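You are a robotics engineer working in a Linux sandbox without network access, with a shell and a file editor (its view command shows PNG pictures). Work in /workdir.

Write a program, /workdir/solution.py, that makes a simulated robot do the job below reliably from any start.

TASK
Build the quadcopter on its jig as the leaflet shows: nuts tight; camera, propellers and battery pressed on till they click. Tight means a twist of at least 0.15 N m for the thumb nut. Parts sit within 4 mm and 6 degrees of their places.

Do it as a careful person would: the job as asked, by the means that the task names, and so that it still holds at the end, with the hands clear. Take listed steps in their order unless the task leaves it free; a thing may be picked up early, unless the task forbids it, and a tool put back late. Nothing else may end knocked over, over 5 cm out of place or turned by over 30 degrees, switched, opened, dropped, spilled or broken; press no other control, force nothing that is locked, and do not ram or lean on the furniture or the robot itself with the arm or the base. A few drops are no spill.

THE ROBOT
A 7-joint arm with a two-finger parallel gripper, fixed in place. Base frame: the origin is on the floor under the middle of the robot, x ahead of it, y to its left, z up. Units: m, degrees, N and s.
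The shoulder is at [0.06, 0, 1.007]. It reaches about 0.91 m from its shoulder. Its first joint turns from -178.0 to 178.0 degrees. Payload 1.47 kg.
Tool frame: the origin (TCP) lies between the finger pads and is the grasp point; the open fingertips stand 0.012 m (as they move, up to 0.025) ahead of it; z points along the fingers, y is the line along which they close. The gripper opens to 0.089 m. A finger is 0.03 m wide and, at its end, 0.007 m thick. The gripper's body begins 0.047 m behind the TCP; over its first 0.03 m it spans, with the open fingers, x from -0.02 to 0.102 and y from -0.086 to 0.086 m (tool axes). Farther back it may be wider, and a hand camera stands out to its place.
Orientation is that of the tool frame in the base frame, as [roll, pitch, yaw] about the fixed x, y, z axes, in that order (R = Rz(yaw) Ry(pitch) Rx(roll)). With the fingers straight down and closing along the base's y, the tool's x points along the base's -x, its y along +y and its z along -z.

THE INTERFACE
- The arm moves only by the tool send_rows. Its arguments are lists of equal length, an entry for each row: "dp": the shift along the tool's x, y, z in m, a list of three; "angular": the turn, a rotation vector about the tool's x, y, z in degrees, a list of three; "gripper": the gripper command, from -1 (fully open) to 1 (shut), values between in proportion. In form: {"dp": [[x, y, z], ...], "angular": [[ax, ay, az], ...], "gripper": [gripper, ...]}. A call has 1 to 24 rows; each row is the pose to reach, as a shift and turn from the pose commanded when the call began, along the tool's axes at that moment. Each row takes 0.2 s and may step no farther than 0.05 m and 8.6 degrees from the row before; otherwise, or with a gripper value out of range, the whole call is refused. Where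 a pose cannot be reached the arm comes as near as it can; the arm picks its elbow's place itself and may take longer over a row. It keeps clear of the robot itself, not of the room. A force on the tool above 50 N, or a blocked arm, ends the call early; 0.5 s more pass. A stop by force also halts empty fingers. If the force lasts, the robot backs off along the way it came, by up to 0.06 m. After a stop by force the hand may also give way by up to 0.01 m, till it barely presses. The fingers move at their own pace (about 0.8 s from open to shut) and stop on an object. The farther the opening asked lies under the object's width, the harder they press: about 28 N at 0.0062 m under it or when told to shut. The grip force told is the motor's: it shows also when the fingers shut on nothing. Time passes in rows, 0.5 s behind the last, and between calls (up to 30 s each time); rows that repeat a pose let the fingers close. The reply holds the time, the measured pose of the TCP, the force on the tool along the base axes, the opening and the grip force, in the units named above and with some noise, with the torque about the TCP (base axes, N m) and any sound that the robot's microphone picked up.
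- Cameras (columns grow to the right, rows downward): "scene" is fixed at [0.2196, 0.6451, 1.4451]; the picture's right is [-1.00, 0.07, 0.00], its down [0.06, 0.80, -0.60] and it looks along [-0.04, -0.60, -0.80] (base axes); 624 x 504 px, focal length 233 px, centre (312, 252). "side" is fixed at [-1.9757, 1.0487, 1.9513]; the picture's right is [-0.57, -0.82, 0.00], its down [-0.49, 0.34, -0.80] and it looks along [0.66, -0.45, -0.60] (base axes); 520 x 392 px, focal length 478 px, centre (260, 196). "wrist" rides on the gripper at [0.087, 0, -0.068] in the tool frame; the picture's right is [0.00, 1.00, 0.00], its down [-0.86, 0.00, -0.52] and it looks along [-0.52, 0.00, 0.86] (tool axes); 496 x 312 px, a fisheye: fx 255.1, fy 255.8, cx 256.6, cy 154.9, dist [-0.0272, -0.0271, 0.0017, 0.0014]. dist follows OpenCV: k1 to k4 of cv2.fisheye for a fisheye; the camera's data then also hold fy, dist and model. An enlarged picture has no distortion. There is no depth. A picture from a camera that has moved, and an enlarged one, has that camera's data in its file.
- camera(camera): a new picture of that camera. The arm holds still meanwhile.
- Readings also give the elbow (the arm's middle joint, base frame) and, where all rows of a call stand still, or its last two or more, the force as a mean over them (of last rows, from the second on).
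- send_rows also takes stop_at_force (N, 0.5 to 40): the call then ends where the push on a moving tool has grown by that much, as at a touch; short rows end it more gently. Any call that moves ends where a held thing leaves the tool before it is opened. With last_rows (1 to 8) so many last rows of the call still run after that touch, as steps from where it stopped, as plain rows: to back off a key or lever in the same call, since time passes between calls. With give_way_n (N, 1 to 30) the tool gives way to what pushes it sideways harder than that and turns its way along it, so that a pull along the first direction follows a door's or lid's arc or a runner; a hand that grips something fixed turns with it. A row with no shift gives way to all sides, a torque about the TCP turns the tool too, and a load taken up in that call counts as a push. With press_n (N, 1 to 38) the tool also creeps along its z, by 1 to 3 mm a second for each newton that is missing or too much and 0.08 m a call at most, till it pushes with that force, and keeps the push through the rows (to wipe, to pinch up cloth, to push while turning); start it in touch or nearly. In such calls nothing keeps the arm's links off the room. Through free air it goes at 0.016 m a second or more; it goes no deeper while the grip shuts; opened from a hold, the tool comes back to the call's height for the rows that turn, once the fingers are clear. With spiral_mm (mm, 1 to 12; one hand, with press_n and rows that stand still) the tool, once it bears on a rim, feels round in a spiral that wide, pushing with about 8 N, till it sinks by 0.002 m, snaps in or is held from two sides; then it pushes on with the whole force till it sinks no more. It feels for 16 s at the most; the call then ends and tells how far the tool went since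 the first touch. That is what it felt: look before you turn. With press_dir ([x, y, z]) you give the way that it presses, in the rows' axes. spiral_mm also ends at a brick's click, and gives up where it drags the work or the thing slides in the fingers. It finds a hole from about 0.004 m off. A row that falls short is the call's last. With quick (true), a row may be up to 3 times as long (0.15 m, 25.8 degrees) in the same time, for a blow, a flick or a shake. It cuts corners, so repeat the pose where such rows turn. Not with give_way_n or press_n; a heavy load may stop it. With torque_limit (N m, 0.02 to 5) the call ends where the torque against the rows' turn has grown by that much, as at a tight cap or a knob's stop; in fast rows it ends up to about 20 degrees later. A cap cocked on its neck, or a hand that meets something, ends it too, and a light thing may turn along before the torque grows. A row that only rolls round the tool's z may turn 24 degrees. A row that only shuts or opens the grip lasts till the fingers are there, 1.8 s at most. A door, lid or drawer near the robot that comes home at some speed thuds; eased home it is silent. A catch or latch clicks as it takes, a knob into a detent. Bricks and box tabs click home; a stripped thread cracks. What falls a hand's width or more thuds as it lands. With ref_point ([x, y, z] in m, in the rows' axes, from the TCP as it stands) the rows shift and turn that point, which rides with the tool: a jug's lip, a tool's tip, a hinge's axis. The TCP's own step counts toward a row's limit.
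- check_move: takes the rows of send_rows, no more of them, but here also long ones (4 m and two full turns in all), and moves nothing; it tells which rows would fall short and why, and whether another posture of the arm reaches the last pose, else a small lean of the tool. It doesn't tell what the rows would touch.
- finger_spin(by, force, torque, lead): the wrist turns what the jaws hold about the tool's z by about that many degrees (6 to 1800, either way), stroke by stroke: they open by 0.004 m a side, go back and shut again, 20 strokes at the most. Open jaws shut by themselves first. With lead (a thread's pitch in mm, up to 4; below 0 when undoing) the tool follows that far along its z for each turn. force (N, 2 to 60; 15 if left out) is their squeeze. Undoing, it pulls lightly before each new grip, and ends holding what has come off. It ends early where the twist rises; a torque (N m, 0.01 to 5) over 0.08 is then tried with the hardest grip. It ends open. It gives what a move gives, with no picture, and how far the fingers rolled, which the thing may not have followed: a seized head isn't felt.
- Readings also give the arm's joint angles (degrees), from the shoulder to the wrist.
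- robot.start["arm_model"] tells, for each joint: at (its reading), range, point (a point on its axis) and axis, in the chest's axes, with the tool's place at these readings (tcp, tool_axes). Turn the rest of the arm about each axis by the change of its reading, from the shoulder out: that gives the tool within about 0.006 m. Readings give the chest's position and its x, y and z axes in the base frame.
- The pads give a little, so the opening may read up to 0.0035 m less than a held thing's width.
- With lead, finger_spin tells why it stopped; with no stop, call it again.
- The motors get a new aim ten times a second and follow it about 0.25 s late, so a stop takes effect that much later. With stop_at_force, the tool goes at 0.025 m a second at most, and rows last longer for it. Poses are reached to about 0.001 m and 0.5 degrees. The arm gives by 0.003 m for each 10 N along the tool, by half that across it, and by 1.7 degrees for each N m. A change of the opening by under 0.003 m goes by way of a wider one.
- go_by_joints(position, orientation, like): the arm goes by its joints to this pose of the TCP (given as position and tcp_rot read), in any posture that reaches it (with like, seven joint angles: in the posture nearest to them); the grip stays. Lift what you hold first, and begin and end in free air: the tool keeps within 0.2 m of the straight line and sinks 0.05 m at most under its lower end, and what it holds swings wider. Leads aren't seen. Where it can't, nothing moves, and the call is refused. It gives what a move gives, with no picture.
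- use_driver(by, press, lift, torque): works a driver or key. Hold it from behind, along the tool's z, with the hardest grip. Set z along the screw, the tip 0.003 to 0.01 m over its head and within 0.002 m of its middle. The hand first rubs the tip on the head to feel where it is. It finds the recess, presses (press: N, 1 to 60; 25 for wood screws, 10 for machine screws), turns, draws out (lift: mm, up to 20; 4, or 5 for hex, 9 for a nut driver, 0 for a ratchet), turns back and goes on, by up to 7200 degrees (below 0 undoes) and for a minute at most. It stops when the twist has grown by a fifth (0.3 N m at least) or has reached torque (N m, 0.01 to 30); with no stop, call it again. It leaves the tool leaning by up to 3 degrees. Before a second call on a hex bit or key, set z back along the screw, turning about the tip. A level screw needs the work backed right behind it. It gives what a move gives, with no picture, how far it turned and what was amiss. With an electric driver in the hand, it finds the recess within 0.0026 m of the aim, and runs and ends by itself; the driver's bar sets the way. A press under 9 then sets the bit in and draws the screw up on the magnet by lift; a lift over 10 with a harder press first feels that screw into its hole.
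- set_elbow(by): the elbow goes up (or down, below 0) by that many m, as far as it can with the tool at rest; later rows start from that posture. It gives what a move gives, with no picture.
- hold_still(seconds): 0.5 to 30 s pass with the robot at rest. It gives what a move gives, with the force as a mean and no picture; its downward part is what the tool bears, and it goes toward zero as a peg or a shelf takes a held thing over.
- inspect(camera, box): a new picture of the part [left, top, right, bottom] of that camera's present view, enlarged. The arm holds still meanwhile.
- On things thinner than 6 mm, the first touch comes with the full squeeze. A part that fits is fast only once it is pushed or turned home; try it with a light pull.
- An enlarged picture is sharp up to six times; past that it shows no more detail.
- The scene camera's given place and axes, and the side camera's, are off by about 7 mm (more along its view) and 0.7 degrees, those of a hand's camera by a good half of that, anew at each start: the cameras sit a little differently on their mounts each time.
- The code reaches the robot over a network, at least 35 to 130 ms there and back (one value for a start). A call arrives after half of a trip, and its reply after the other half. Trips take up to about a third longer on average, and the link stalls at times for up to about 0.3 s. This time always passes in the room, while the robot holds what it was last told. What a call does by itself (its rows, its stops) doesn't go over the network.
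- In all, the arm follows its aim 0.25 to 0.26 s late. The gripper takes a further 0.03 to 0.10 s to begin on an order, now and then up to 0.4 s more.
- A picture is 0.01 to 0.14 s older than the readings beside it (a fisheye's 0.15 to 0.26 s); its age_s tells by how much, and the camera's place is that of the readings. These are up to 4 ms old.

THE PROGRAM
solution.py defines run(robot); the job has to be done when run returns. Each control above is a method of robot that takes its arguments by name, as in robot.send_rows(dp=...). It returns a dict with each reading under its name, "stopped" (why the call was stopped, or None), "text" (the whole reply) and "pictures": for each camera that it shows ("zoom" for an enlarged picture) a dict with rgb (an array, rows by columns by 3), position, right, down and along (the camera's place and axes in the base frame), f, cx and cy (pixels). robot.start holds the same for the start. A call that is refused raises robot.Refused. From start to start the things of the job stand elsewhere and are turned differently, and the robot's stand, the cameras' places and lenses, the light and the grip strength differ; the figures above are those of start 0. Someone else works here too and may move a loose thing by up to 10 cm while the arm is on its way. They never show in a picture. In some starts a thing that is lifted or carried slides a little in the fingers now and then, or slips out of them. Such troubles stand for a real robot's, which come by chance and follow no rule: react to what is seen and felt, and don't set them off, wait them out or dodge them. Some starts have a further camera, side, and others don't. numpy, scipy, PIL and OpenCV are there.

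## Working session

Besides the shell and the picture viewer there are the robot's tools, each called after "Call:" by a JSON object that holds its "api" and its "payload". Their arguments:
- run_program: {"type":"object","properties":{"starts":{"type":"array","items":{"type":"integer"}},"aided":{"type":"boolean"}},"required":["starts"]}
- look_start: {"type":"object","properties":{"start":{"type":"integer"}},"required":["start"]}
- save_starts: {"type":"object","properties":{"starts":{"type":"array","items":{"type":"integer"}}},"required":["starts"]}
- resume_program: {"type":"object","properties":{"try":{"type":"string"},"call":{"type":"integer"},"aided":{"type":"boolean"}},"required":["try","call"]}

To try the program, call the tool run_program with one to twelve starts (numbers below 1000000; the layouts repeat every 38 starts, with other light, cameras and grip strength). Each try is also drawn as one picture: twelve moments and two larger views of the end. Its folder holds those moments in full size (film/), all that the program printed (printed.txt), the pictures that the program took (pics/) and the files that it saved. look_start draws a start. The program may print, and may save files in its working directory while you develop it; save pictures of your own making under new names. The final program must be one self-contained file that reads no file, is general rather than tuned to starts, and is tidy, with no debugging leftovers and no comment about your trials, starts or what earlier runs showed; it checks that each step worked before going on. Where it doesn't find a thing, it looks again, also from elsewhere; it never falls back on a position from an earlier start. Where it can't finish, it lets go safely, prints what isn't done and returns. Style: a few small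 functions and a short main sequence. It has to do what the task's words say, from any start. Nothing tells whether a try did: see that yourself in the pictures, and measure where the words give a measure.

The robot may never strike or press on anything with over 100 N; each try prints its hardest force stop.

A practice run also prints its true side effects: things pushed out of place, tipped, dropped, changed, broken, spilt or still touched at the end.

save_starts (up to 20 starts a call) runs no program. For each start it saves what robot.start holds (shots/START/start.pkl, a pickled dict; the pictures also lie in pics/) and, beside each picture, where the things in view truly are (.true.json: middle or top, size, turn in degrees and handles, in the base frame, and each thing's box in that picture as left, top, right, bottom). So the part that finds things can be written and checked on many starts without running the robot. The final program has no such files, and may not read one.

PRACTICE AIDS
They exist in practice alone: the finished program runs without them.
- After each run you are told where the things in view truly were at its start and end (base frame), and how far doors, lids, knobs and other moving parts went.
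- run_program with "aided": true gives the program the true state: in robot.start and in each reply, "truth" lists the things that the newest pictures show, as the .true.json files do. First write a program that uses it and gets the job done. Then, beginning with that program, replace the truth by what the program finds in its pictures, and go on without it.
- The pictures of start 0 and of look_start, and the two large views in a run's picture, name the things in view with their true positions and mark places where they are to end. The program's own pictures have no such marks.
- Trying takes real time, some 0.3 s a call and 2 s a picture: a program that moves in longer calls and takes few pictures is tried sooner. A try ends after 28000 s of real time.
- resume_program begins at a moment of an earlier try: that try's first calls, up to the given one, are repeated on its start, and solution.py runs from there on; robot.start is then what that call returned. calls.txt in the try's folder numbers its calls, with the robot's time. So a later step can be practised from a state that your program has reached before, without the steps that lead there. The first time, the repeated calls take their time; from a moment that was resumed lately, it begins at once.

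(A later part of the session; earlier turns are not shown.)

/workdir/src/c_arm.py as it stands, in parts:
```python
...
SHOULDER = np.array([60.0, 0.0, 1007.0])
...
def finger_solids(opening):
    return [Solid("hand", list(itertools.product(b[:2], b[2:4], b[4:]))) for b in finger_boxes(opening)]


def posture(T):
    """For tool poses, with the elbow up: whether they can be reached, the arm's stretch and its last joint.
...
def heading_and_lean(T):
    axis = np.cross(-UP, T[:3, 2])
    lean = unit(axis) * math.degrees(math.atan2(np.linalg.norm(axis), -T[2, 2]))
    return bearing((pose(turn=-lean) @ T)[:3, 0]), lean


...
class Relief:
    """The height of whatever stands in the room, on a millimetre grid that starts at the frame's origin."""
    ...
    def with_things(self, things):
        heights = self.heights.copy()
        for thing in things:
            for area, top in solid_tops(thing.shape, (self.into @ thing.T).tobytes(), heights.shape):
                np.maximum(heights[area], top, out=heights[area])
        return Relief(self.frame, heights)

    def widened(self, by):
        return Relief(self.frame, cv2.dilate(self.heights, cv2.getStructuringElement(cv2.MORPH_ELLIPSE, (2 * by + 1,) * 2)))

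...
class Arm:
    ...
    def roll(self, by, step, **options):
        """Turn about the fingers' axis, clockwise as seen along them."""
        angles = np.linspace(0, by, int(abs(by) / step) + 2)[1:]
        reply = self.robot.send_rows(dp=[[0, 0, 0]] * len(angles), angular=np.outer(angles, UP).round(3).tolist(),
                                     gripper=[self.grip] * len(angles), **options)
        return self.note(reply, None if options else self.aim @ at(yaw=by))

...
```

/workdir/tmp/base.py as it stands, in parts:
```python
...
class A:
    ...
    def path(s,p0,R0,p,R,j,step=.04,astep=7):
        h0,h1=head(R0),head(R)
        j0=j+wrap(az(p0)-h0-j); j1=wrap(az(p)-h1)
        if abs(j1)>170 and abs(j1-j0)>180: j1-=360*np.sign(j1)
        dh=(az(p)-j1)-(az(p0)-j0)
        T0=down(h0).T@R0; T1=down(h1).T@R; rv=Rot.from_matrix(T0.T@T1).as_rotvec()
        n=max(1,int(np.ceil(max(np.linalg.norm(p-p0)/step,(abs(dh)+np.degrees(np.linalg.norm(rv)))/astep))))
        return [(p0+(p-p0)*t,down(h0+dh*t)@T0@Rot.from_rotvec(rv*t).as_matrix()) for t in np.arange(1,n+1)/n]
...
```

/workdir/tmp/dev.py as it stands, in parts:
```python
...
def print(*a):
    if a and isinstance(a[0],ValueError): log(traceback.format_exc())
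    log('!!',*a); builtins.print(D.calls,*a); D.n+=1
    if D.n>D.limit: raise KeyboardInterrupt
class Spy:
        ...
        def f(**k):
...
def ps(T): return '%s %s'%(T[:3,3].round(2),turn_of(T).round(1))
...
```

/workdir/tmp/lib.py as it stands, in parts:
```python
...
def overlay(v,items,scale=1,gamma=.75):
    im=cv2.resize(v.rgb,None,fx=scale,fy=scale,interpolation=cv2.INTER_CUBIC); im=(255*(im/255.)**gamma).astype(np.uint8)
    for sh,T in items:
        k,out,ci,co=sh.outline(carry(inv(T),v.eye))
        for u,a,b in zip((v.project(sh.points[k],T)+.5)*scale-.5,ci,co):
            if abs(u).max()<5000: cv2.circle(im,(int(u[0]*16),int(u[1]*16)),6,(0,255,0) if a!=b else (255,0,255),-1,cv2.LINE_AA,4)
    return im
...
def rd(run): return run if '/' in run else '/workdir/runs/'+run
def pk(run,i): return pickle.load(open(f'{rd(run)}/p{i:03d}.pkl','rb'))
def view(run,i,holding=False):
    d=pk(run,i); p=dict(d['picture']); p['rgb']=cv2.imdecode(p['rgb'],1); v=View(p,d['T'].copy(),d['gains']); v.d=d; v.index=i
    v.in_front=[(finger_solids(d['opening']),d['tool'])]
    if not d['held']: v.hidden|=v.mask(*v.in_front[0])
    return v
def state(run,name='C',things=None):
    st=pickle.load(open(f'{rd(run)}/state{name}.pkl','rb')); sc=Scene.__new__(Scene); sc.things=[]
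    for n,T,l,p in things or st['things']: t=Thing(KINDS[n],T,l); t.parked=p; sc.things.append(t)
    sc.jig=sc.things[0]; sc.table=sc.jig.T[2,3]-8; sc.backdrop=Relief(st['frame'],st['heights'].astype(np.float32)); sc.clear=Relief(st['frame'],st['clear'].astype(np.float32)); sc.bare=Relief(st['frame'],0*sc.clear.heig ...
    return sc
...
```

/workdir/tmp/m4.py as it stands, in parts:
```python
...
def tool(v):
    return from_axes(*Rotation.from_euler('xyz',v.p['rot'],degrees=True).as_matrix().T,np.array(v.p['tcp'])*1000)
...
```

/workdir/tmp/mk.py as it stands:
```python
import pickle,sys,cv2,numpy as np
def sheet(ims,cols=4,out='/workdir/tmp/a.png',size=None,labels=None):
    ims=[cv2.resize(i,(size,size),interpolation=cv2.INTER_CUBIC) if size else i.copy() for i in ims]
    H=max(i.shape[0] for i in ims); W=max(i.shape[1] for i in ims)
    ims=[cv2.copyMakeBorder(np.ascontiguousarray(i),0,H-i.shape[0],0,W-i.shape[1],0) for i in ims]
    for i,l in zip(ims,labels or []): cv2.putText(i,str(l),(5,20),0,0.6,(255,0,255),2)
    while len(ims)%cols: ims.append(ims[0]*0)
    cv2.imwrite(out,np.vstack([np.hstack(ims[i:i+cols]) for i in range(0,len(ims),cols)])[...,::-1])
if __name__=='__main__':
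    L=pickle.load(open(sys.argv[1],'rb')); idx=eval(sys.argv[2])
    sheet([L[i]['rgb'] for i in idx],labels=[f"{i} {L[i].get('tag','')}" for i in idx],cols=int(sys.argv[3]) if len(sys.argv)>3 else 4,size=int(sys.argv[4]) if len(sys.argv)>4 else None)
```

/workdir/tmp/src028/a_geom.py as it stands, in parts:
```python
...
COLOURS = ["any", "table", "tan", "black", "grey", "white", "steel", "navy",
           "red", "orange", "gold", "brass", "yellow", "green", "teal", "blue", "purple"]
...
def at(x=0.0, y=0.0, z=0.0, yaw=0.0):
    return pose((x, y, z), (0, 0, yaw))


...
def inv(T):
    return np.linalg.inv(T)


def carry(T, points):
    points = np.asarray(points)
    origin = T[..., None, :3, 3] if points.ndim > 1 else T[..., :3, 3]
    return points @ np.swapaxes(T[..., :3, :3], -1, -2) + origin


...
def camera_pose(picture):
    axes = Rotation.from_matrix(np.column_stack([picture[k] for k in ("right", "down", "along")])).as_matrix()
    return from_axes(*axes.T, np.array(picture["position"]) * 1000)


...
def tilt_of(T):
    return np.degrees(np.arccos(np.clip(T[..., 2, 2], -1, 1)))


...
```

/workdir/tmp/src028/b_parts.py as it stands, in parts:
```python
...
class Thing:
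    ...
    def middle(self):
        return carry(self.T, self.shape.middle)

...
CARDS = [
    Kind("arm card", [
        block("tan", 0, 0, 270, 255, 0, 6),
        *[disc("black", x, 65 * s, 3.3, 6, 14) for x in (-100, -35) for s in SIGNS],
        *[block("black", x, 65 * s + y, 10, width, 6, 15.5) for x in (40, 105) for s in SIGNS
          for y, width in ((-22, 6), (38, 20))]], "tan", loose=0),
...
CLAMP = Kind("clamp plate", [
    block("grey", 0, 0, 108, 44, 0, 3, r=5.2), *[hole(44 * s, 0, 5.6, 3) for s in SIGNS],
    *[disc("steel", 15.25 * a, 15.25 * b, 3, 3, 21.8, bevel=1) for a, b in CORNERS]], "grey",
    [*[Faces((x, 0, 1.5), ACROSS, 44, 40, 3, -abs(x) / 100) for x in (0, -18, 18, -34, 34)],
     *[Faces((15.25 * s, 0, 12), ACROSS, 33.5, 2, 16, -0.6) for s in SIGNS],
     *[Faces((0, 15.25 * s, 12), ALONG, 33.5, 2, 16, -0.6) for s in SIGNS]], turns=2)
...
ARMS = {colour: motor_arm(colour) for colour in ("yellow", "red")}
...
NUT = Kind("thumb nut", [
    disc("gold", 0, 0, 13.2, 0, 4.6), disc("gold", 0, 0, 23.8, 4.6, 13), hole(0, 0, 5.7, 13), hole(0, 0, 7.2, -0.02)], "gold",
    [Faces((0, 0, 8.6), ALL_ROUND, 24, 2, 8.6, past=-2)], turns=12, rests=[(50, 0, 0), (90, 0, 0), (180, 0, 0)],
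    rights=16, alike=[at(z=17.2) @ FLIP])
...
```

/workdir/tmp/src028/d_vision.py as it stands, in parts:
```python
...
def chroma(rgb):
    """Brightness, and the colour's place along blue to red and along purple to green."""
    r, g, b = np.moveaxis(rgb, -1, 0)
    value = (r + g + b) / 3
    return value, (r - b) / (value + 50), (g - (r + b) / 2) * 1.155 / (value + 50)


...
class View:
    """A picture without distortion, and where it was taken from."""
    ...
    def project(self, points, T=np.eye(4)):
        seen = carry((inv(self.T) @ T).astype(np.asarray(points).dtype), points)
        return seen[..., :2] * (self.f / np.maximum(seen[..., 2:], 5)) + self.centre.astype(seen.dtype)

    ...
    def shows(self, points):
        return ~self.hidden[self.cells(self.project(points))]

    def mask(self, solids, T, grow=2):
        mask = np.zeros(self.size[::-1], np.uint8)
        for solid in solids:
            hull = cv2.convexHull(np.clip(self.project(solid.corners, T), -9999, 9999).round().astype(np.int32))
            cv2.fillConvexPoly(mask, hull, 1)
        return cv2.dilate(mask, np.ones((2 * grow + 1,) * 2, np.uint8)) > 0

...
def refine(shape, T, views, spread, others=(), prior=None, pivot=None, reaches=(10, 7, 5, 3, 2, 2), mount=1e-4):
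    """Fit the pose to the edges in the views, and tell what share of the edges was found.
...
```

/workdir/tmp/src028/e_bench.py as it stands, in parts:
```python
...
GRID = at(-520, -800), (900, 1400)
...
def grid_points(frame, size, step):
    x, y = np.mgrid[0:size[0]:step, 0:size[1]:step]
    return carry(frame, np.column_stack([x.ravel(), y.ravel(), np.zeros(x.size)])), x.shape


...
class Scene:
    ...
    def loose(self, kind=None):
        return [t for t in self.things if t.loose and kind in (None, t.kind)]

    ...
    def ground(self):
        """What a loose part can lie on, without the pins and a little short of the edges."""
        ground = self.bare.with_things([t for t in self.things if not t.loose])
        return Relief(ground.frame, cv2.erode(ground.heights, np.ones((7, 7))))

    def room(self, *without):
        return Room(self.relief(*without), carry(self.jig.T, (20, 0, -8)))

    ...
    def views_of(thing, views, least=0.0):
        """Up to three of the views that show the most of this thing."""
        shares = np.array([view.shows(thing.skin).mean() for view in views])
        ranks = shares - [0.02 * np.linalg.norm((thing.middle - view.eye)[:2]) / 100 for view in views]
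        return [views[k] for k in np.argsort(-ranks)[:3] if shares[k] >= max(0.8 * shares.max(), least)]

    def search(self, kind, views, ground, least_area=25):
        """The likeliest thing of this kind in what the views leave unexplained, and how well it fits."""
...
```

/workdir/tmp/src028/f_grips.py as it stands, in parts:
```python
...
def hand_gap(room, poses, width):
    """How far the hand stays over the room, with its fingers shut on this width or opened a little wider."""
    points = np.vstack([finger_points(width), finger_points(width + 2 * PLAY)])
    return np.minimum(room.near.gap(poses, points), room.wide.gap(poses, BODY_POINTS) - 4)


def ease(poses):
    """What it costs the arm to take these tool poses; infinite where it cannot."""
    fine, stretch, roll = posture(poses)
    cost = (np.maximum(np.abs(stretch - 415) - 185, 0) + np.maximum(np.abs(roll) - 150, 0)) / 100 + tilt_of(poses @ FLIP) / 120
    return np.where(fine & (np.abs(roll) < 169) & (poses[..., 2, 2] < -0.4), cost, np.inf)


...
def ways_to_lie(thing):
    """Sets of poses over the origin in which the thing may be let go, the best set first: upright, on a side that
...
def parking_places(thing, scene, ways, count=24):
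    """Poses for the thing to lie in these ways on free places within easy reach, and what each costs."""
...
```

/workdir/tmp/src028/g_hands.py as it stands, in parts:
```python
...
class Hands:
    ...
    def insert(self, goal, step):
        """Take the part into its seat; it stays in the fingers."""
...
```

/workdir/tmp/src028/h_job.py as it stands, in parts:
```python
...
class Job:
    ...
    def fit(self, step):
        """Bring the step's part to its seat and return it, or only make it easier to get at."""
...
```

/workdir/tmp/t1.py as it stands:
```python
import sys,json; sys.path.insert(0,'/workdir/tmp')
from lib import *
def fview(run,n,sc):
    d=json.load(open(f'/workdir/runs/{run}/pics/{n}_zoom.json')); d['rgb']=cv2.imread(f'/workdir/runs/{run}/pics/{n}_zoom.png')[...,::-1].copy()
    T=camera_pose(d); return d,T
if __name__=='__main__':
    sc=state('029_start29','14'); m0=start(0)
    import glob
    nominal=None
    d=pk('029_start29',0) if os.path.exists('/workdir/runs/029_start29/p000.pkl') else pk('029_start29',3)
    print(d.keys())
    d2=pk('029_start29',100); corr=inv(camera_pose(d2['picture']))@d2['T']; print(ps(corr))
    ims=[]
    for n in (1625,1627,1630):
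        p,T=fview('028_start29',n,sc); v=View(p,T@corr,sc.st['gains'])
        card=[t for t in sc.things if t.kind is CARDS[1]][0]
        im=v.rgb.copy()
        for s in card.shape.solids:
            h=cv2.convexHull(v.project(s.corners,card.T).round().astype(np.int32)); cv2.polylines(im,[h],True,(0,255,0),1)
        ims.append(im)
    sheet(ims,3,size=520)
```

View /workdir/tmp/a.png

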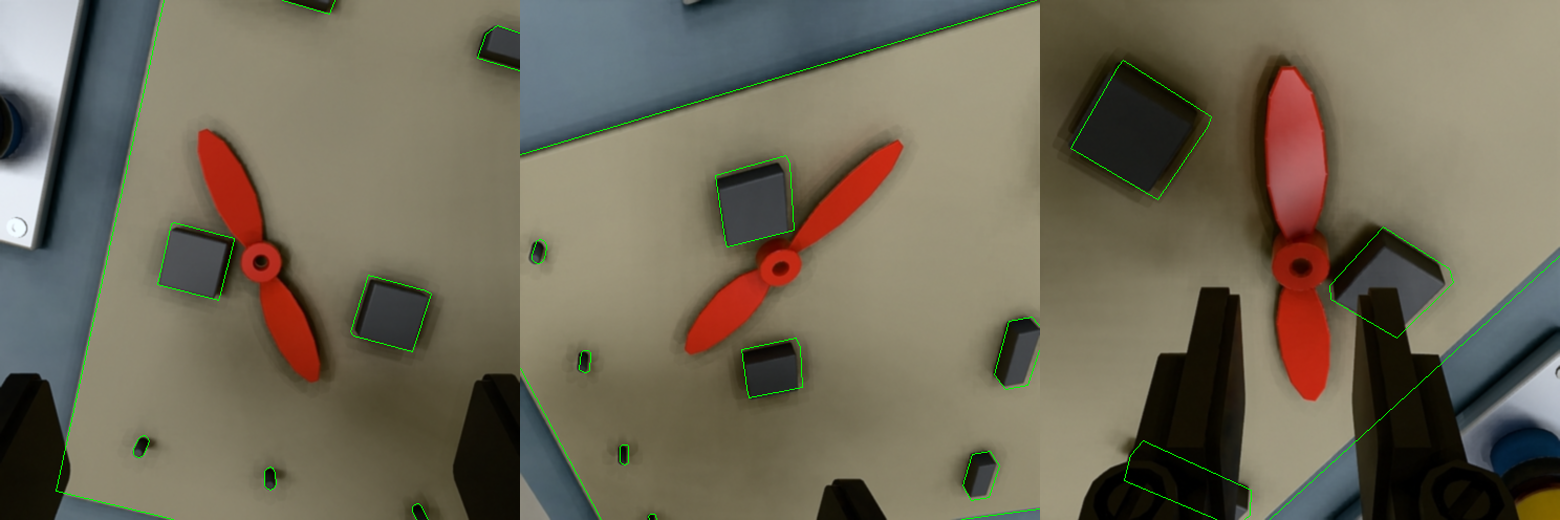

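```bash
cd /workdir; cat > tmp/t2.py <<'EOF'
from t1 import *
sc=state('029_start29','14'); d2=pk('029_start29',100); corr=inv(camera_pose(d2['picture']))@d2['T']
card=[t for t in sc.things if t.kind is CARDS[1]][0]
ims=[]
for size,top in ((20,12),(20,15.3)):
  for n in (1625,1627,1630):
    p,T=fview('028_start29',n,sc); v=View(p,T@corr,sc.st['gains']); S=3
    im=cv2.resize((255*(v.rgb/255.)**.6).astype(np.uint8),None,fx=S,fy=S,interpolation=cv2.INTER_CUBIC); cs=[]
    for y in (-92,-20):
        for z,col in ((6,(255,255,0)),(top,(0,255,0))):
            pts=np.array([(52+a*size/2,y+b*size/2,z) for a,b in ((-1,-1),(-1,1),(1,1),(1,-1))]); u=(v.project(pts,card.T)+.5)*S-.5
            cv2.polylines(im,[u.round().astype(np.int32)],True,col,1)
        cs.append(u.mean(0).astype(int))
    for c in cs:
        im2=cv2.copyMakeBorder(im,300,300,300,300,0); h=130 if n<1630 else 240
        ims.append(im2[c[1]+300-h:c[1]+300+h,c[0]+300-h:c[0]+300+h])
sheet(ims,6,size=260)
EOF
cd tmp; python t2.py
```

```text
(no output)
```

View /workdir/tmp/a.png

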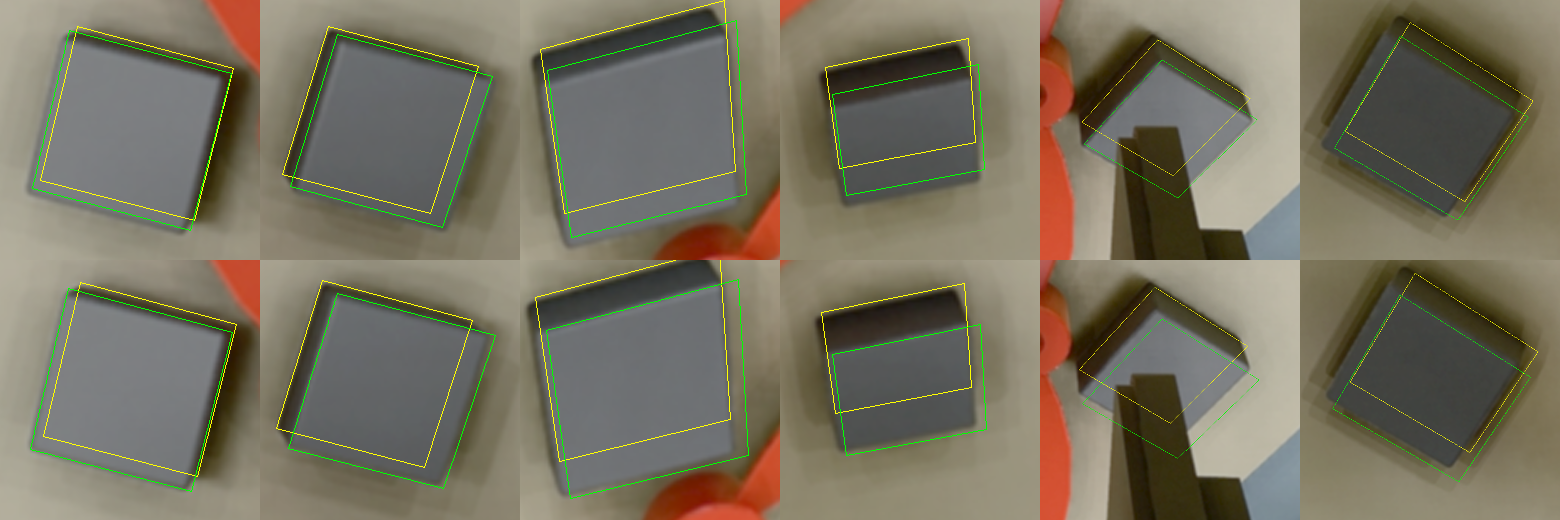

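```bash
cd /workdir/tmp; cat > t3.py <<'EOF'
import sys; sys.path.insert(0,'/workdir/tmp')
from lib import *
run='029_start36'; sc=state(run,'C')
P=np.array([259,20,761.]); ims=[];lab=[]
for i in list(range(1,30))+list(range(71,140)):
    try: v=view(run,i)
    except Exception: continue
    if v.shows(P[None]).all() and len(ims)<10 and np.linalg.norm(v.eye-P)<420:
        u=v.project(P[None])[0].astype(int); im=cv2.copyMakeBorder(overlay(v,[(t.shape,t.T) for t in sc.things if t.loose]),150,150,150,150,0)
        ims.append(im[u[1]:u[1]+300,u[0]:u[0]+300]); lab.append(i)
print(lab); sheet(ims,5,size=320,labels=lab)
EOF
python t3.py
```

```text
[8, 16, 17, 72, 87, 101, 102, 116, 131]
```

View /workdir/tmp/a.png

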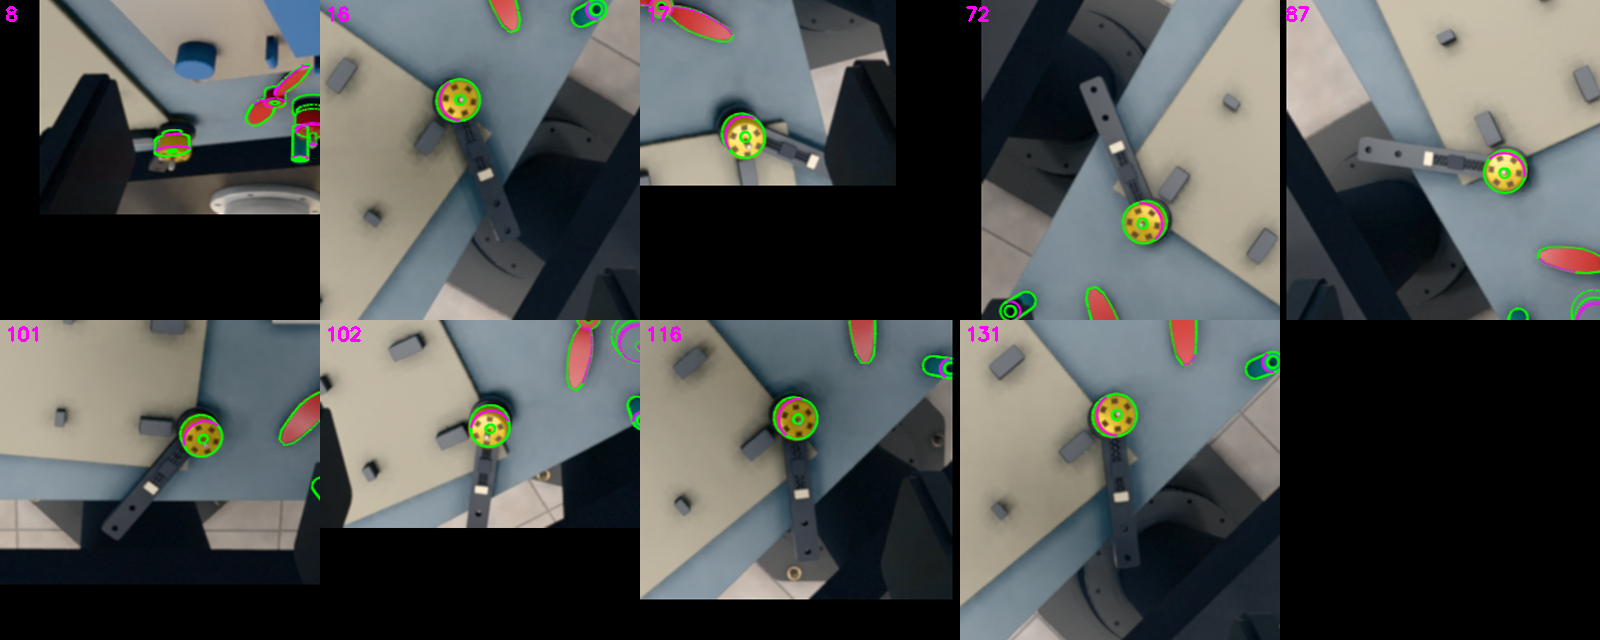

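```bash
cd /workdir/tmp; cat > t4.py <<'EOF'
import sys; sys.path.insert(0,'/workdir/tmp')
from lib import *
run='029_start36'; sc=state(run,'04')
def jf(t): return carry(inv(sc.jig.T),t.middle).round()
fake=[t for t in sc.loose(NUT) if not t.parked][0]; real=[t for t in sc.loose(NUT) if t.parked][0]; sc.things.remove(fake)
for idx in ([16,17],[72],[87],[101,102],[116],[131],[72,87]):
    vs=[view(run,i) for i in idx]; g=sc.ground()
    a,fa=sc.search(ARMS['yellow'],vs,g); n,fn=sc.search(NUT,vs,g)
    print(idx,'arm',a and (jf(a),round(tilt_of(a.T))),'%.2f'%fa,'nut',n and jf(n),'%.2f'%fn)
    for nm,t in (('fake',fake),('real',real)):
        v=vs[0]
        if v.shows(t.skin).all():
            m=v.mask(t.shape.solids[1:2],t.T,0); val,w,gr=chroma(v.rgb[m].astype(np.float32)); k=np.hypot(w,gr)>.4
            print('    ',nm,'hue',np.percentile(np.degrees(np.arctan2(gr,w))[k],[25,50,75]).round(1),'val',np.median(val[k]).round(),'gold %.0f yellow %.0f'%(v.planes[COLOURS.index('gold')][m].mean(),v.planes[COLOURS.index('yellow')][m].mean()))
EOF
python t4.py
```

```text
[16, 17] arm (array([ 202., -165.,   14.]), 0) 0.73 nut [30. 48.  6.] 1.02
     fake hue [14.8 16.1 16.6] val 94.0 gold 229 yellow 151
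[72] arm (array([ 201., -165.,   16.]), 3) 0.84 nut [ 171. -140.    5.] 1.05
     fake hue [14.5 15.8 16.5] val 105.0 gold 222 yellow 141
[87] arm (array([ 201., -162.,   16.]), 8) 0.62 nut [ 171. -141.    8.] 1.03
     fake hue [14.1 15.5 16.7] val 132.0 gold 223 yellow 137
[101, 102] arm (array([ 202., -165.,   13.]), 1) 0.84 nut [ 171. -141.   10.] 0.95
     fake hue [14.5 16.  16.7] val 73.0 gold 231 yellow 150
[116] arm (array([ 201., -165.,   15.]), 1) 0.80 nut [ 171. -141.   11.] 1.04
     fake hue [14.4 15.9 16.5] val 73.0 gold 228 yellow 146
[131] arm (array([ 202., -166.,   15.]), 2) 0.76 nut [ 172. -141.    5.] 1.04
     fake hue [14.7 16.  16.7] val 101.0 gold 223 yellow 147
[72, 87] arm (array([ 201., -165.,   15.]), 1) 0.79 nut [ 171. -141.    7.] 1.03
     fake hue [14.5 15.8 16.5] val 105.0 gold 222 yellow 141
```

```bash
cd /workdir/tmp; ls -d ../runs/02[5-9]_start*/stateC.pkl | wc -l; cat > t5.py <<'EOF'
import os; os.environ['OPENBLAS_NUM_THREADS']='1'
import sys,glob,re; sys.path.insert(0,'/workdir/tmp')
from lib import *
cv2.setNumThreads(1)
runs=sorted(f.split('/')[-2] for f in glob.glob('/workdir/runs/02[5-9]_start*/stateC.pkl'))
for run in runs[int(sys.argv[1])::2]:
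    sc=state(run,'C'); txt=open(rd(run)+'/out.txt').read()
    ids=[int(f[-7:-4]) for f in sorted(glob.glob(rd(run)+'/p0[0-3]*.pkl')) if pk(run,int(f[-7:-4]))['call']<=sc.st['call']]
    vs=[view(run,i) for i in ids[15:]]
    nuts=sc.loose(NUT); sc.things=[t for t in sc.things if t not in nuts]; g=sc.ground(); out=[]
    for n in nuts:
        w=sc.views_of(n,vs,.75)
        a,fa=sc.search(ARMS['yellow'],w,g) if w else (None,0); out.append('%.2f(%d)'%(fa,min(np.linalg.norm(a.T[:3,3]-m.middle) for m in nuts) if a else -1))
    print(run,out,'true arms',re.findall(r'found yellow motor arm fit(\S+)',txt)[:2],flush=True)
EOF
python t5.py 0 > o0.txt & python t5.py 1 > o1.txt; wait; cat o0.txt o1.txt
```

```text
34
025_start102 ['0.51(5)', '0.45(4)'] true arms ['0.93', '0.92']
025_start77 ['0.41(3)', '0.45(13)'] true arms ['0.87', '0.86']
025_start79 ['0.00(-1)', '0.00(-1)'] true arms ['0.83', '0.89']
025_start89 ['0.00(-1)', '0.72(27)'] true arms ['0.95', '0.93']
025_start91 ['0.00(-1)', '0.25(106)'] true arms ['0.87', '0.93']
026_start101 ['0.56(4)', '0.61(4)'] true arms ['0.95', '0.93']
026_start129 ['0.36(13)', '0.40(12)'] true arms ['0.97', '0.89']
026_start62 ['0.00(-1)', '0.53(116)'] true arms ['0.85', '0.93']
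026_start87 ['0.74(35)', '0.50(3)'] true arms ['0.92', '0.92']
026_start95 ['0.47(4)', '0.50(3)'] true arms ['0.96', '0.92']
027_start79 ['0.00(-1)', '0.32(129)'] true arms ['0.87', '0.84']
027_start82 ['0.00(-1)', '0.50(114)'] true arms ['0.79', '0.90']
027_start86 ['0.33(10)', '0.41(13)'] true arms ['0.96', '0.92']
027_start93 ['0.41(2)', '0.29(13)'] true arms ['0.95', '0.89']
027_start97 ['0.70(39)', '0.66(38)'] true arms ['0.94', '0.91']
029_start28 ['0.53(22)', '0.43(13)'] true arms ['0.94', '0.81']
029_start31 ['0.64(59)', '0.51(12)'] true arms ['0.95', '0.92']
025_start76 ['0.59(55)', '0.26(12)'] true arms ['0.89', '0.86']
025_start78 ['0.47(2)', '0.00(-1)'] true arms ['0.83', '0.89']
025_start80 ['0.39(13)', '0.39(9)'] true arms ['0.89', '0.88']
025_start90 ['0.64(4)', '0.52(30)'] true arms ['0.90', '0.94']
025_start92 ['0.00(-1)', '0.00(-1)'] true arms ['0.87', '0.86']
026_start127 ['0.74(21)', '0.00(-1)'] true arms ['0.94', '0.93']
026_start140 ['0.48(5)', '0.31(9)'] true arms ['0.96', '0.90']
026_start79 ['0.00(-1)', '0.40(118)'] true arms ['0.89', '0.84']
026_start90 ['0.62(6)', '0.65(47)'] true arms ['0.96', '0.94']
026_start99 ['0.53(4)', '0.44(3)'] true arms ['0.90', '0.93']
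027_start81 ['0.00(-1)', '0.55(206)'] true arms ['0.85', '0.91']
027_start83 ['0.49(1)', '0.22(12)'] true arms ['0.91', '0.88']
027_start88 ['0.55(5)', '0.45(13)'] true arms ['0.87', '0.89']
027_start94 ['0.64(2)', '0.58(4)'] true arms ['0.96', '0.91']
027_start98 ['0.60(4)', '0.43(9)'] true arms ['0.93', '0.94']
029_start29 ['0.66(38)', '0.29(12)'] true arms ['0.97', '0.91']
029_start36 ['0.63(12)', '0.64(11)'] true arms ['0.81']
```

```bash
cd /workdir/tmp; cat > t6.py <<'EOF'
import glob,re,collections
rows=[]
for f in sorted(glob.glob('/workdir/runs/02[0-9]_start*/out.txt')):
    L=[l for l in open(f) if '   . ' not in l]
    for i,l in enumerate(L):
        m=re.search(r'pick (.*?) w(\d+) m(\S+) drop\S+ pitch(\S+) roll(\S+)',l)
        if m:
            out='?'
            for k in L[i+1:]:
                if '!!' in k: out=k.split('!!')[1].strip(); out=re.sub(r'(the )?'+m[1],'X',out); break
                if ' parked ' in k: out='parked'; break
                if 'BUILT' in k: out='built'; break
                if ' pick ' in k: break
            rows.append((float(m[3]),m[1],m[2],m[4],m[5],out,f.split('/')[-2]))
import numpy as np
for lo,hi in ((-99,-3.5),(-3.5,-2.5),(-2.5,-1.5),(-1.5,-.5),(-.5,.2),(.2,9)):
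    r=[x for x in rows if lo<=x[0]<hi]; print(lo,hi,len(r),collections.Counter(x[5] for x in r).most_common())
for x in sorted(rows):
    if x[0]<-2: print(x)
print()
for f in sorted(glob.glob('/workdir/runs/02[0-9]_start*/out.txt')):
    L=[l.strip() for l in open(f) if '   . ' not in l]
    for i,l in enumerate(L):
        if 'SHOVE' in l: print(f.split('/')[-2],l[:100],'=>',[k[:90] for k in L[i+1:i+8] if 'find' in k or '!!' in k][:1])
EOF
python t6.py
```

```text
-99 -3.5 30 [('parked', 21), ('the fingers met something at X', 4), ('X slipped out of the fingers', 3), ('?', 2)]
-3.5 -2.5 8 [('parked', 7), ('?', 1)]
-2.5 -1.5 17 [('parked', 16), ('X was not caught', 1)]
-1.5 -0.5 49 [('parked', 41), ('X was not caught', 3), ('there is no free way for the arm', 3), ('X has moved', 1), ('built', 1)]
-0.5 0.2 92 [('parked', 85), ('X has moved', 2), ('there is no free way for the arm', 2), ('X slipped out of the fingers', 2), ('X was not caught', 1)]
0.2 9 1398 [('built', 1129), ('parked', 174), ('X slipped out of the fingers', 37), ('X has moved', 18), ('X is not in its seat', 12), ('X slid in the fingers', 8), ('the fingers met something at X', 8), ('X does not go into its seat', 8), ('?', 3), ('the arm did not get to its goal: out of reach', 1)]
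(-6.57, 'thumb nut', '24', '145', '-0', 'parked', '026_start79')
(-6.42, 'thumb nut', '24', '-145', '-0', 'parked', '026_start79')
(-6.41, 'thumb nut', '24', '145', '0', 'parked', '026_start79')
(-6.4, 'thumb nut', '24', '-145', '-0', 'parked', '026_start79')
(-6.4, 'thumb nut', '24', '145', '0', 'parked', '026_start79')
(-6.27, 'battery', '54', '-126', '0', 'parked', '022_start53')
(-4.87, 'thumb nut', '24', '-145', '0', 'X slipped out of the fingers', '026_start79')
(-4.86, 'thumb nut', '24', '145', '0', 'parked', '026_start79')
(-4.83, 'thumb nut', '24', '-145', '0', 'parked', '026_start79')
(-4.81, 'thumb nut', '24', '-145', '0', 'parked', '026_start79')
(-4.74, 'clamp plate', '34', '46', '-20', 'the fingers met something at X', '029_start31')
(-4.65, 'thumb nut', '24', '126', '0', 'parked', '026_start101')
(-4.54, 'clamp plate', '34', '-46', '20', 'the fingers met something at X', '029_start31')
(-4.51, 'thumb nut', '24', '126', '-0', 'parked', '026_start79')
(-4.44, 'clamp plate', '34', '-46', '20', 'the fingers met something at X', '029_start31')
(-4.42, 'thumb nut', '24', '126', '0', 'X slipped out of the fingers', '026_start79')
(-4.31, 'thumb nut', '24', '-145', '0', 'X slipped out of the fingers', '026_start101')
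(-4.04, 'camera', '27', '112', '0', 'parked', '023_start25')
(-4.01, 'red propeller', '14', '-55', '0', 'parked', '024_start64')
(-3.99, 'yellow propeller', '14', '-55', '0', 'parked', '024_start26')
(-3.89, 'camera', '27', '112', '0', 'parked', '026_start101')
(-3.86, 'yellow propeller', '14', '-55', '0', 'parked', '024_start64')
(-3.83, 'red propeller', '14', '-55', '0', 'parked', '024_start49')
(-3.83, 'yellow propeller', '14', '-55', '0', 'parked', '022_start53')
(-3.8, 'thumb nut', '24', '112', '0', 'the fingers met something at X', '021_start43')
(-3.74, 'battery', '54', '-126', '0', '?', '022_start53')
(-3.69, 'yellow propeller', '14', '45', '0', 'parked', '022_start41')
(-3.61, 'battery', '30', '-145', '-0', 'parked', '022_start53')
(-3.61, 'thumb nut', '24', '112', '0', 'parked', '021_start43')
(-3.51, 'top plate', '42', '-55', '0', '?', '022_start53')
(-3.5, 'flight controller', '41', '45', '0', 'parked', '022_start53')
(-3.49, 'speed controller', '41', '-45', '0', 'parked', '022_start53')
(-3.41, 'battery', '54', '-36', '6', 'parked', '022_start53')
(-3.2, 'battery', '54', '28', '0', '?', '024_start49')
(-2.99, 'camera', '19', '112', '0', 'parked', '026_start99')
(-2.95, 'camera', '19', '112', '0', 'parked', '023_start23')
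(-2.73, 'yellow motor arm', '24', '-90', '0', 'parked', '025_start77')
(-2.59, 'sleeve', '12', '90', '0', 'parked', '023_start21')
(-2.36, 'yellow motor arm', '24', '-90', '0', 'parked', '020_start1')
(-2.28, 'clamp plate', '34', '36', '0', 'parked', '029_start31')
(-2.24, 'yellow propeller', '14', '-21', '24', 'parked', '029_start29')

020_start12 705 1186.0 SHOVE red propeller fit1.06 at[-198. -242.   -4.] t0 TRUE d[-0.6  0.   0. ] t0 [ 33.   -5 => ['721 1215.7 find red propeller fit1.06 at[-187. -206.   -4.] t1 TRUE d[-0.  -0.6 -0.4] t0 [']
021_start49 143  262.2 SHOVE yellow propeller fit1.05 at[-88. -78.   4.] t0 TRUE d[ 0.6  0.5 -0.9] t0 y-0 [-63.7 => ['156  292.1 find yellow propeller fit1.00 at[-80. -90.   5.] t0 TRUE d[-0.4 -0.4 -1.6] t0 y']
024_start26 62  115.6 SHOVE yellow propeller fit1.05 at[-262. -297.   -3.] t0 TRUE d[ 0.   0.1 -1.1] t0 y-0 [-52 => ['74  141.3 find yellow propeller fit1.07 at[-205. -308.   -4.] t1 TRUE d[-0.4 -0.1 -0. ] t0']
024_start26 74  141.3 SHOVE yellow propeller fit1.07 at[-205. -308.   -4.] t1 TRUE d[-0.4 -0.1 -0. ] t0 y-1 [-51 => ['86  166.1 find yellow propeller fit1.06 at[-141. -312.   -4.] t1 TRUE d[-0.3 -0.3 -0.2] t0']
024_start64 62  114.2 SHOVE yellow propeller fit1.05 at[-264. -295.   -3.] t0 TRUE d[ 0.5 -0.3 -1. ] t0 y-1 [-64 => ['80  149.1 find yellow propeller fit1.04 at[-264. -298.   -4.] t0 TRUE d[ 0.2  0.  -0.6] t0']
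024_start64 80  149.1 SHOVE yellow propeller fit1.04 at[-264. -298.   -4.] t0 TRUE d[ 0.2  0.  -0.6] t0 y-1 [ 38 => ['96  179.6 find yellow propeller fit1.04 at[-266. -286.   -3.] t0 TRUE d[ 0.1  0.4 -1.2] t0']
024_start64 96  179.6 SHOVE yellow propeller fit1.04 at[-266. -286.   -3.] t0 TRUE d[ 0.1  0.4 -1.2] t0 y-1 [-47 => ['108  206.3 find yellow propeller fit1.01 at[-247. -292.   -3.] t0 TRUE d[ 0.6 -0.4 -1.2] t']
025_start102 724 1231.4 SHOVE yellow propeller fit1.05 at[-263. -296.   -3.] t1  [-60.43 -26.53   0.  ] (np.float => ['740 1262.6 find yellow propeller fit1.05 at[-232. -318.   -4.] t0  [162, 163]']
025_start92 717 1234.8 SHOVE yellow propeller fit1.06 at[-133. -310.   -4.] t0  [ 45.88 -47.44   0.  ] (np.float => ['732 1268.8 find yellow propeller fit0.97 at[-119. -271.   -4.] t0  [151, 152]']
025_start92 816 1411.7 SHOVE yellow propeller fit0.97 at[-119. -271.   -4.] t2  [ 58.1  -31.32   0.  ] (np.float => ['831 1445.8 find yellow propeller fit1.01 at[-144. -217.   -3.] t1  [177, 178]']
026_start140 616 1043.2 SHOVE yellow propeller fit1.04 at[-264. -296.   -3.] t1  [-64.65 -13.29   0.  ] (np.float => ['632 1075.8 find yellow propeller fit1.05 at[-227. -322.   -3.] t0  [131, 132]']
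026_start87 102  195.7 SHOVE yellow propeller fit1.01 at[-89. -78.   2.] t1  [-46.48  46.85   0.  ] (np.float64( => ['114  226.9 find yellow propeller fit0.96 at[ -90. -108.   -1.] t90  [40, 41]']
027_start83 101  184.5 SHOVE yellow propeller fit1.02 at[112. -41.  -0.] t30  [ 19.62 -63.02   0.  ] (np.float64 => ['112  207.3 find yellow propeller fit1.05 at[131.  -1.  -2.] t8  [39, 40]']
027_start88 740 1290.2 SHOVE red propeller fit1.06 at[-198. -242.   -4.] t2  [-14.41 -64.41   0.  ] (np.float64( => ['756 1324.1 find red propeller fit1.06 at[-144. -207.   -3.] t0  [156, 157]']
027_start93 125  230.9 SHOVE red propeller fit1.01 at[111. -51.  -1.] t28  [-46.19 -47.14   0.  ] (np.float64(-5 => ['137  258.6 find red propeller fit1.03 at[122. -27.  -1.] t20  [44, 45]']
029_start31 354  615.3 SHOVE clamp plate fit1.03 at[-123.  392.    2.] t1  [-24.57 -61.26   0.  ] (np.float64(23 => ['370  644.9 find clamp plate fit1.04 at[-118.  399.    2.] t1  [116, 117]']
029_start31 370  644.9 SHOVE clamp plate fit1.04 at[-118.  399.    2.] t1  [-33.63 -56.79   0.  ] (np.float64(14 => ['383  676.8 find clamp plate fit0.99 at[-61. 415.   3.] t0  [118, 119]']
029_start31 824 1439.2 SHOVE yellow propeller fit1.06 at[-139. -139.   -4.] t1  [ 12.69 -64.77   0.  ] (np.float => ['839 1471.6 find yellow propeller fit1.02 at[-131. -116.   -3.] t0  [185, 186]']
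029_start31 935 1626.1 SHOVE yellow propeller fit1.05 at[  69. -367.    2.] t1  [-65.41   8.77   0.  ] (np.float => ['950 1659.3 find yellow propeller fit1.01 at[  84. -384.    4.] t1  [212, 213]']
```

```bash
cd /workdir/tmp; cat > t7.py <<'EOF'
from t1 import *
sc=state('029_start28','05'); d2=pk('029_start28',100); corr=inv(camera_pose(d2['picture']))@d2['T']
def jf(p): return carry(inv(sc.jig.T),p).round()
for t in sc.loose(): print(t.kind.name,t.middle.round(),jf(t.middle),t.parked)
p,T=fview('028_start28',492,sc); cam=T@corr; tool=cam@inv(d2['mount']); print('tool',ps(tool),heading_and_lean(tool),posture(tool))
p0,T0=fview('028_start28',485,sc); tool0=T0@corr@inv(d2['mount']); print('pick tool',ps(tool0),heading_and_lean(tool0))
cl=sc.loose(CLAMP)[0]
v=View(p,cam,sc.st['gains']); v.in_front=[(finger_solids(33),tool)]
part=tool@inv(tool0@at(z=32))@cl.T; print('expected',ps(part),tilt_of(part),jf(part[:3,3]))
F,f=refine(CLAMP.shape,part,[v],(5,5,5,8,8,8),reaches=(24,16,10,7,5,3,2)); print(ps(F),f,tilt_of(F))
sheet([overlay(v,[(CLAMP.shape,part)]),overlay(v,[(CLAMP.shape,F)])],2)
sc.things.remove(cl); room=sc.room()
for P in (part,F):
    cl.T=P; held=inv(tool)@P
    for ways in ways_to_lie(cl):
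        goals,costs=parking_places(cl,sc,ways,150); tools=goals@inv(held); gaps=hand_gap(room,tools,33); e=np.isfinite(ease(tools))
        print(len(goals),e.sum(),gaps[e].max() if e.any() else None)
EOF
python t7.py
```

```text
sleeve [503. 145. 758.] [151. 209.   9.] 0
yellow propeller [144. 451. 745.] [ 190. -262.   -4.] 0
yellow propeller [293. 343. 746.] [161. -80.  -3.] 0
thumb nut [544.  51. 746.] [189. 304.  -2.] 0
camera [381. 252. 751.] [163.  46.   2.] 0
sleeve [426. 238. 752.] [140.  88.   4.] 1
battery [646.  84. 758.] [ 93. 352.  10.] 0
flight controller [582. 176. 754.] [ 73. 242.   5.] 0
top plate [739. 202. 759.] [-56. 335.  11.] 0
clamp plate [777. 138. 755.] [-38. 407.   7.] 0
speed controller [534. 235. 755.] [ 66. 166.   7.] 0
red propeller [248. 732. 751.] [ -82. -387.    3.] 0
thumb nut [403. 296. 746.] [116.  31.  -3.] 0
red propeller [281. 551. 750.] [  22. -236.    2.] 1
tool [529.49 124.24 790.4 ] [116.5 116.5 -20.3] (np.float64(90.03113633064135), array([-19.81,  -0.05,   0.  ])) (np.True_, np.float64(442.67003754196014), np.float64(-50.6239479808183))
pick tool [761.61 159.35 805.43] [ 72.4 151.4  -9.4] (np.float64(128.85202365912906), array([-10.94,  -7.98,   0.  ]))
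expected [528.78 103.79 762.8 ] [4.4 0.2 0.2] 4.408921011528638 [162. 256.  14.]
[529.81 101.84 761.3 ] [ 3.8 -0.1  0.1] 0.5889838243110601 3.7998051010208447
10 10 -0.4792633
48 41 16.498743
8 8 3.5361533
54 47 20.127792
10 10 1.2799444
48 41 18.81124
8 8 4.7042003
54 47 21.988636
```

View /workdir/tmp/a.png

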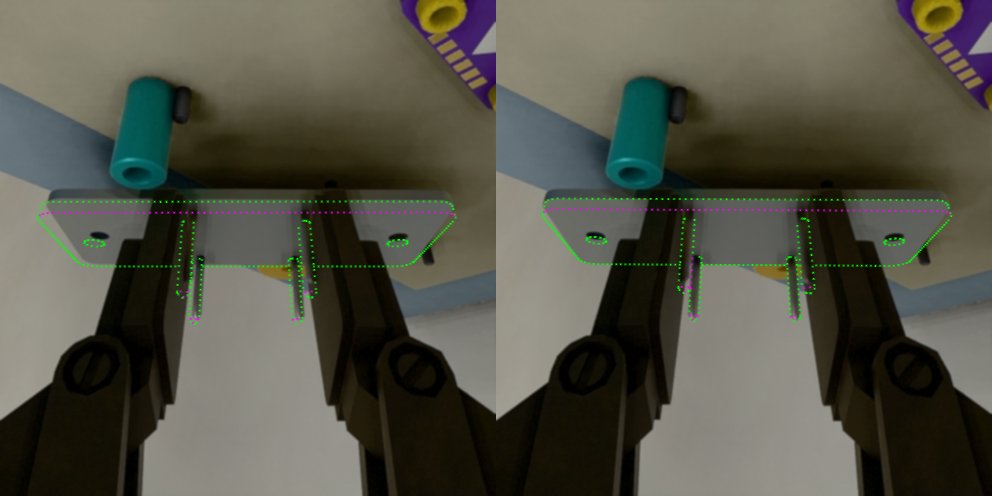

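```bash
cd /workdir/tmp; cat > t8.py <<'EOF'
from t1 import *
ims=[]
for run in ('029_start28','029_start31','029_start29','029_start36'):
    scene=state(run,'05' if '36' not in run else '04'); thing=scene.loose(CLAMP)[0]
    relief, others = scene.relief(thing), scene.bare.with_things([t for t in scene.loose() if t is not thing])
    high, low = relief.widened(13), Relief(relief.frame, cv2.erode(relief.heights, np.ones((11, 11))))
    im=np.full(relief.heights.shape+(3,),255,np.uint8)
    im[scene.clear.widened(25).heights>.5]=(255,200,200); im[scene.no_parking.heights>.5]=(200,200,255); im[high.heights>8.5]=(200,200,200); im[others.widened(13).heights>.5]=(255,230,150); im[low.heights<-1]=(90,90,90)
    im[(relief.heights>1)&(im==255).all(2)]=(220,255,220); im[relief.heights>8.5]=(120,60,0); im[relief.heights>100]=(200,0,0)
    spots,size=grid_points(relief.frame,GRID[1],1); r=np.linalg.norm((spots-SHOULDER)[:,:2],axis=1).reshape(size); im[(abs(r-300)<1)|(abs(r-640)<1)]=(0,0,255)
    goals,c=parking_places(thing,scene,next(ways_to_lie(thing)),150); print(run,len(goals))
    for G in goals[:30]:
        u=carry(relief.into@G,np.array([(-54,-22,0),(54,-22,0),(54,22,0),(-54,22,0.)]))[:,1::-1]; cv2.polylines(im,[u.round().astype(np.int32)],True,(0,160,0),1)
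    ims.append(im[170:830,280:1330])
sheet([cv2.resize(i,None,fx=.75,fy=.75,interpolation=cv2.INTER_AREA) for i in ims],2)
EOF
python t8.py
```

```text
029_start28 10
029_start31 29
029_start29 102
029_start36 150
```

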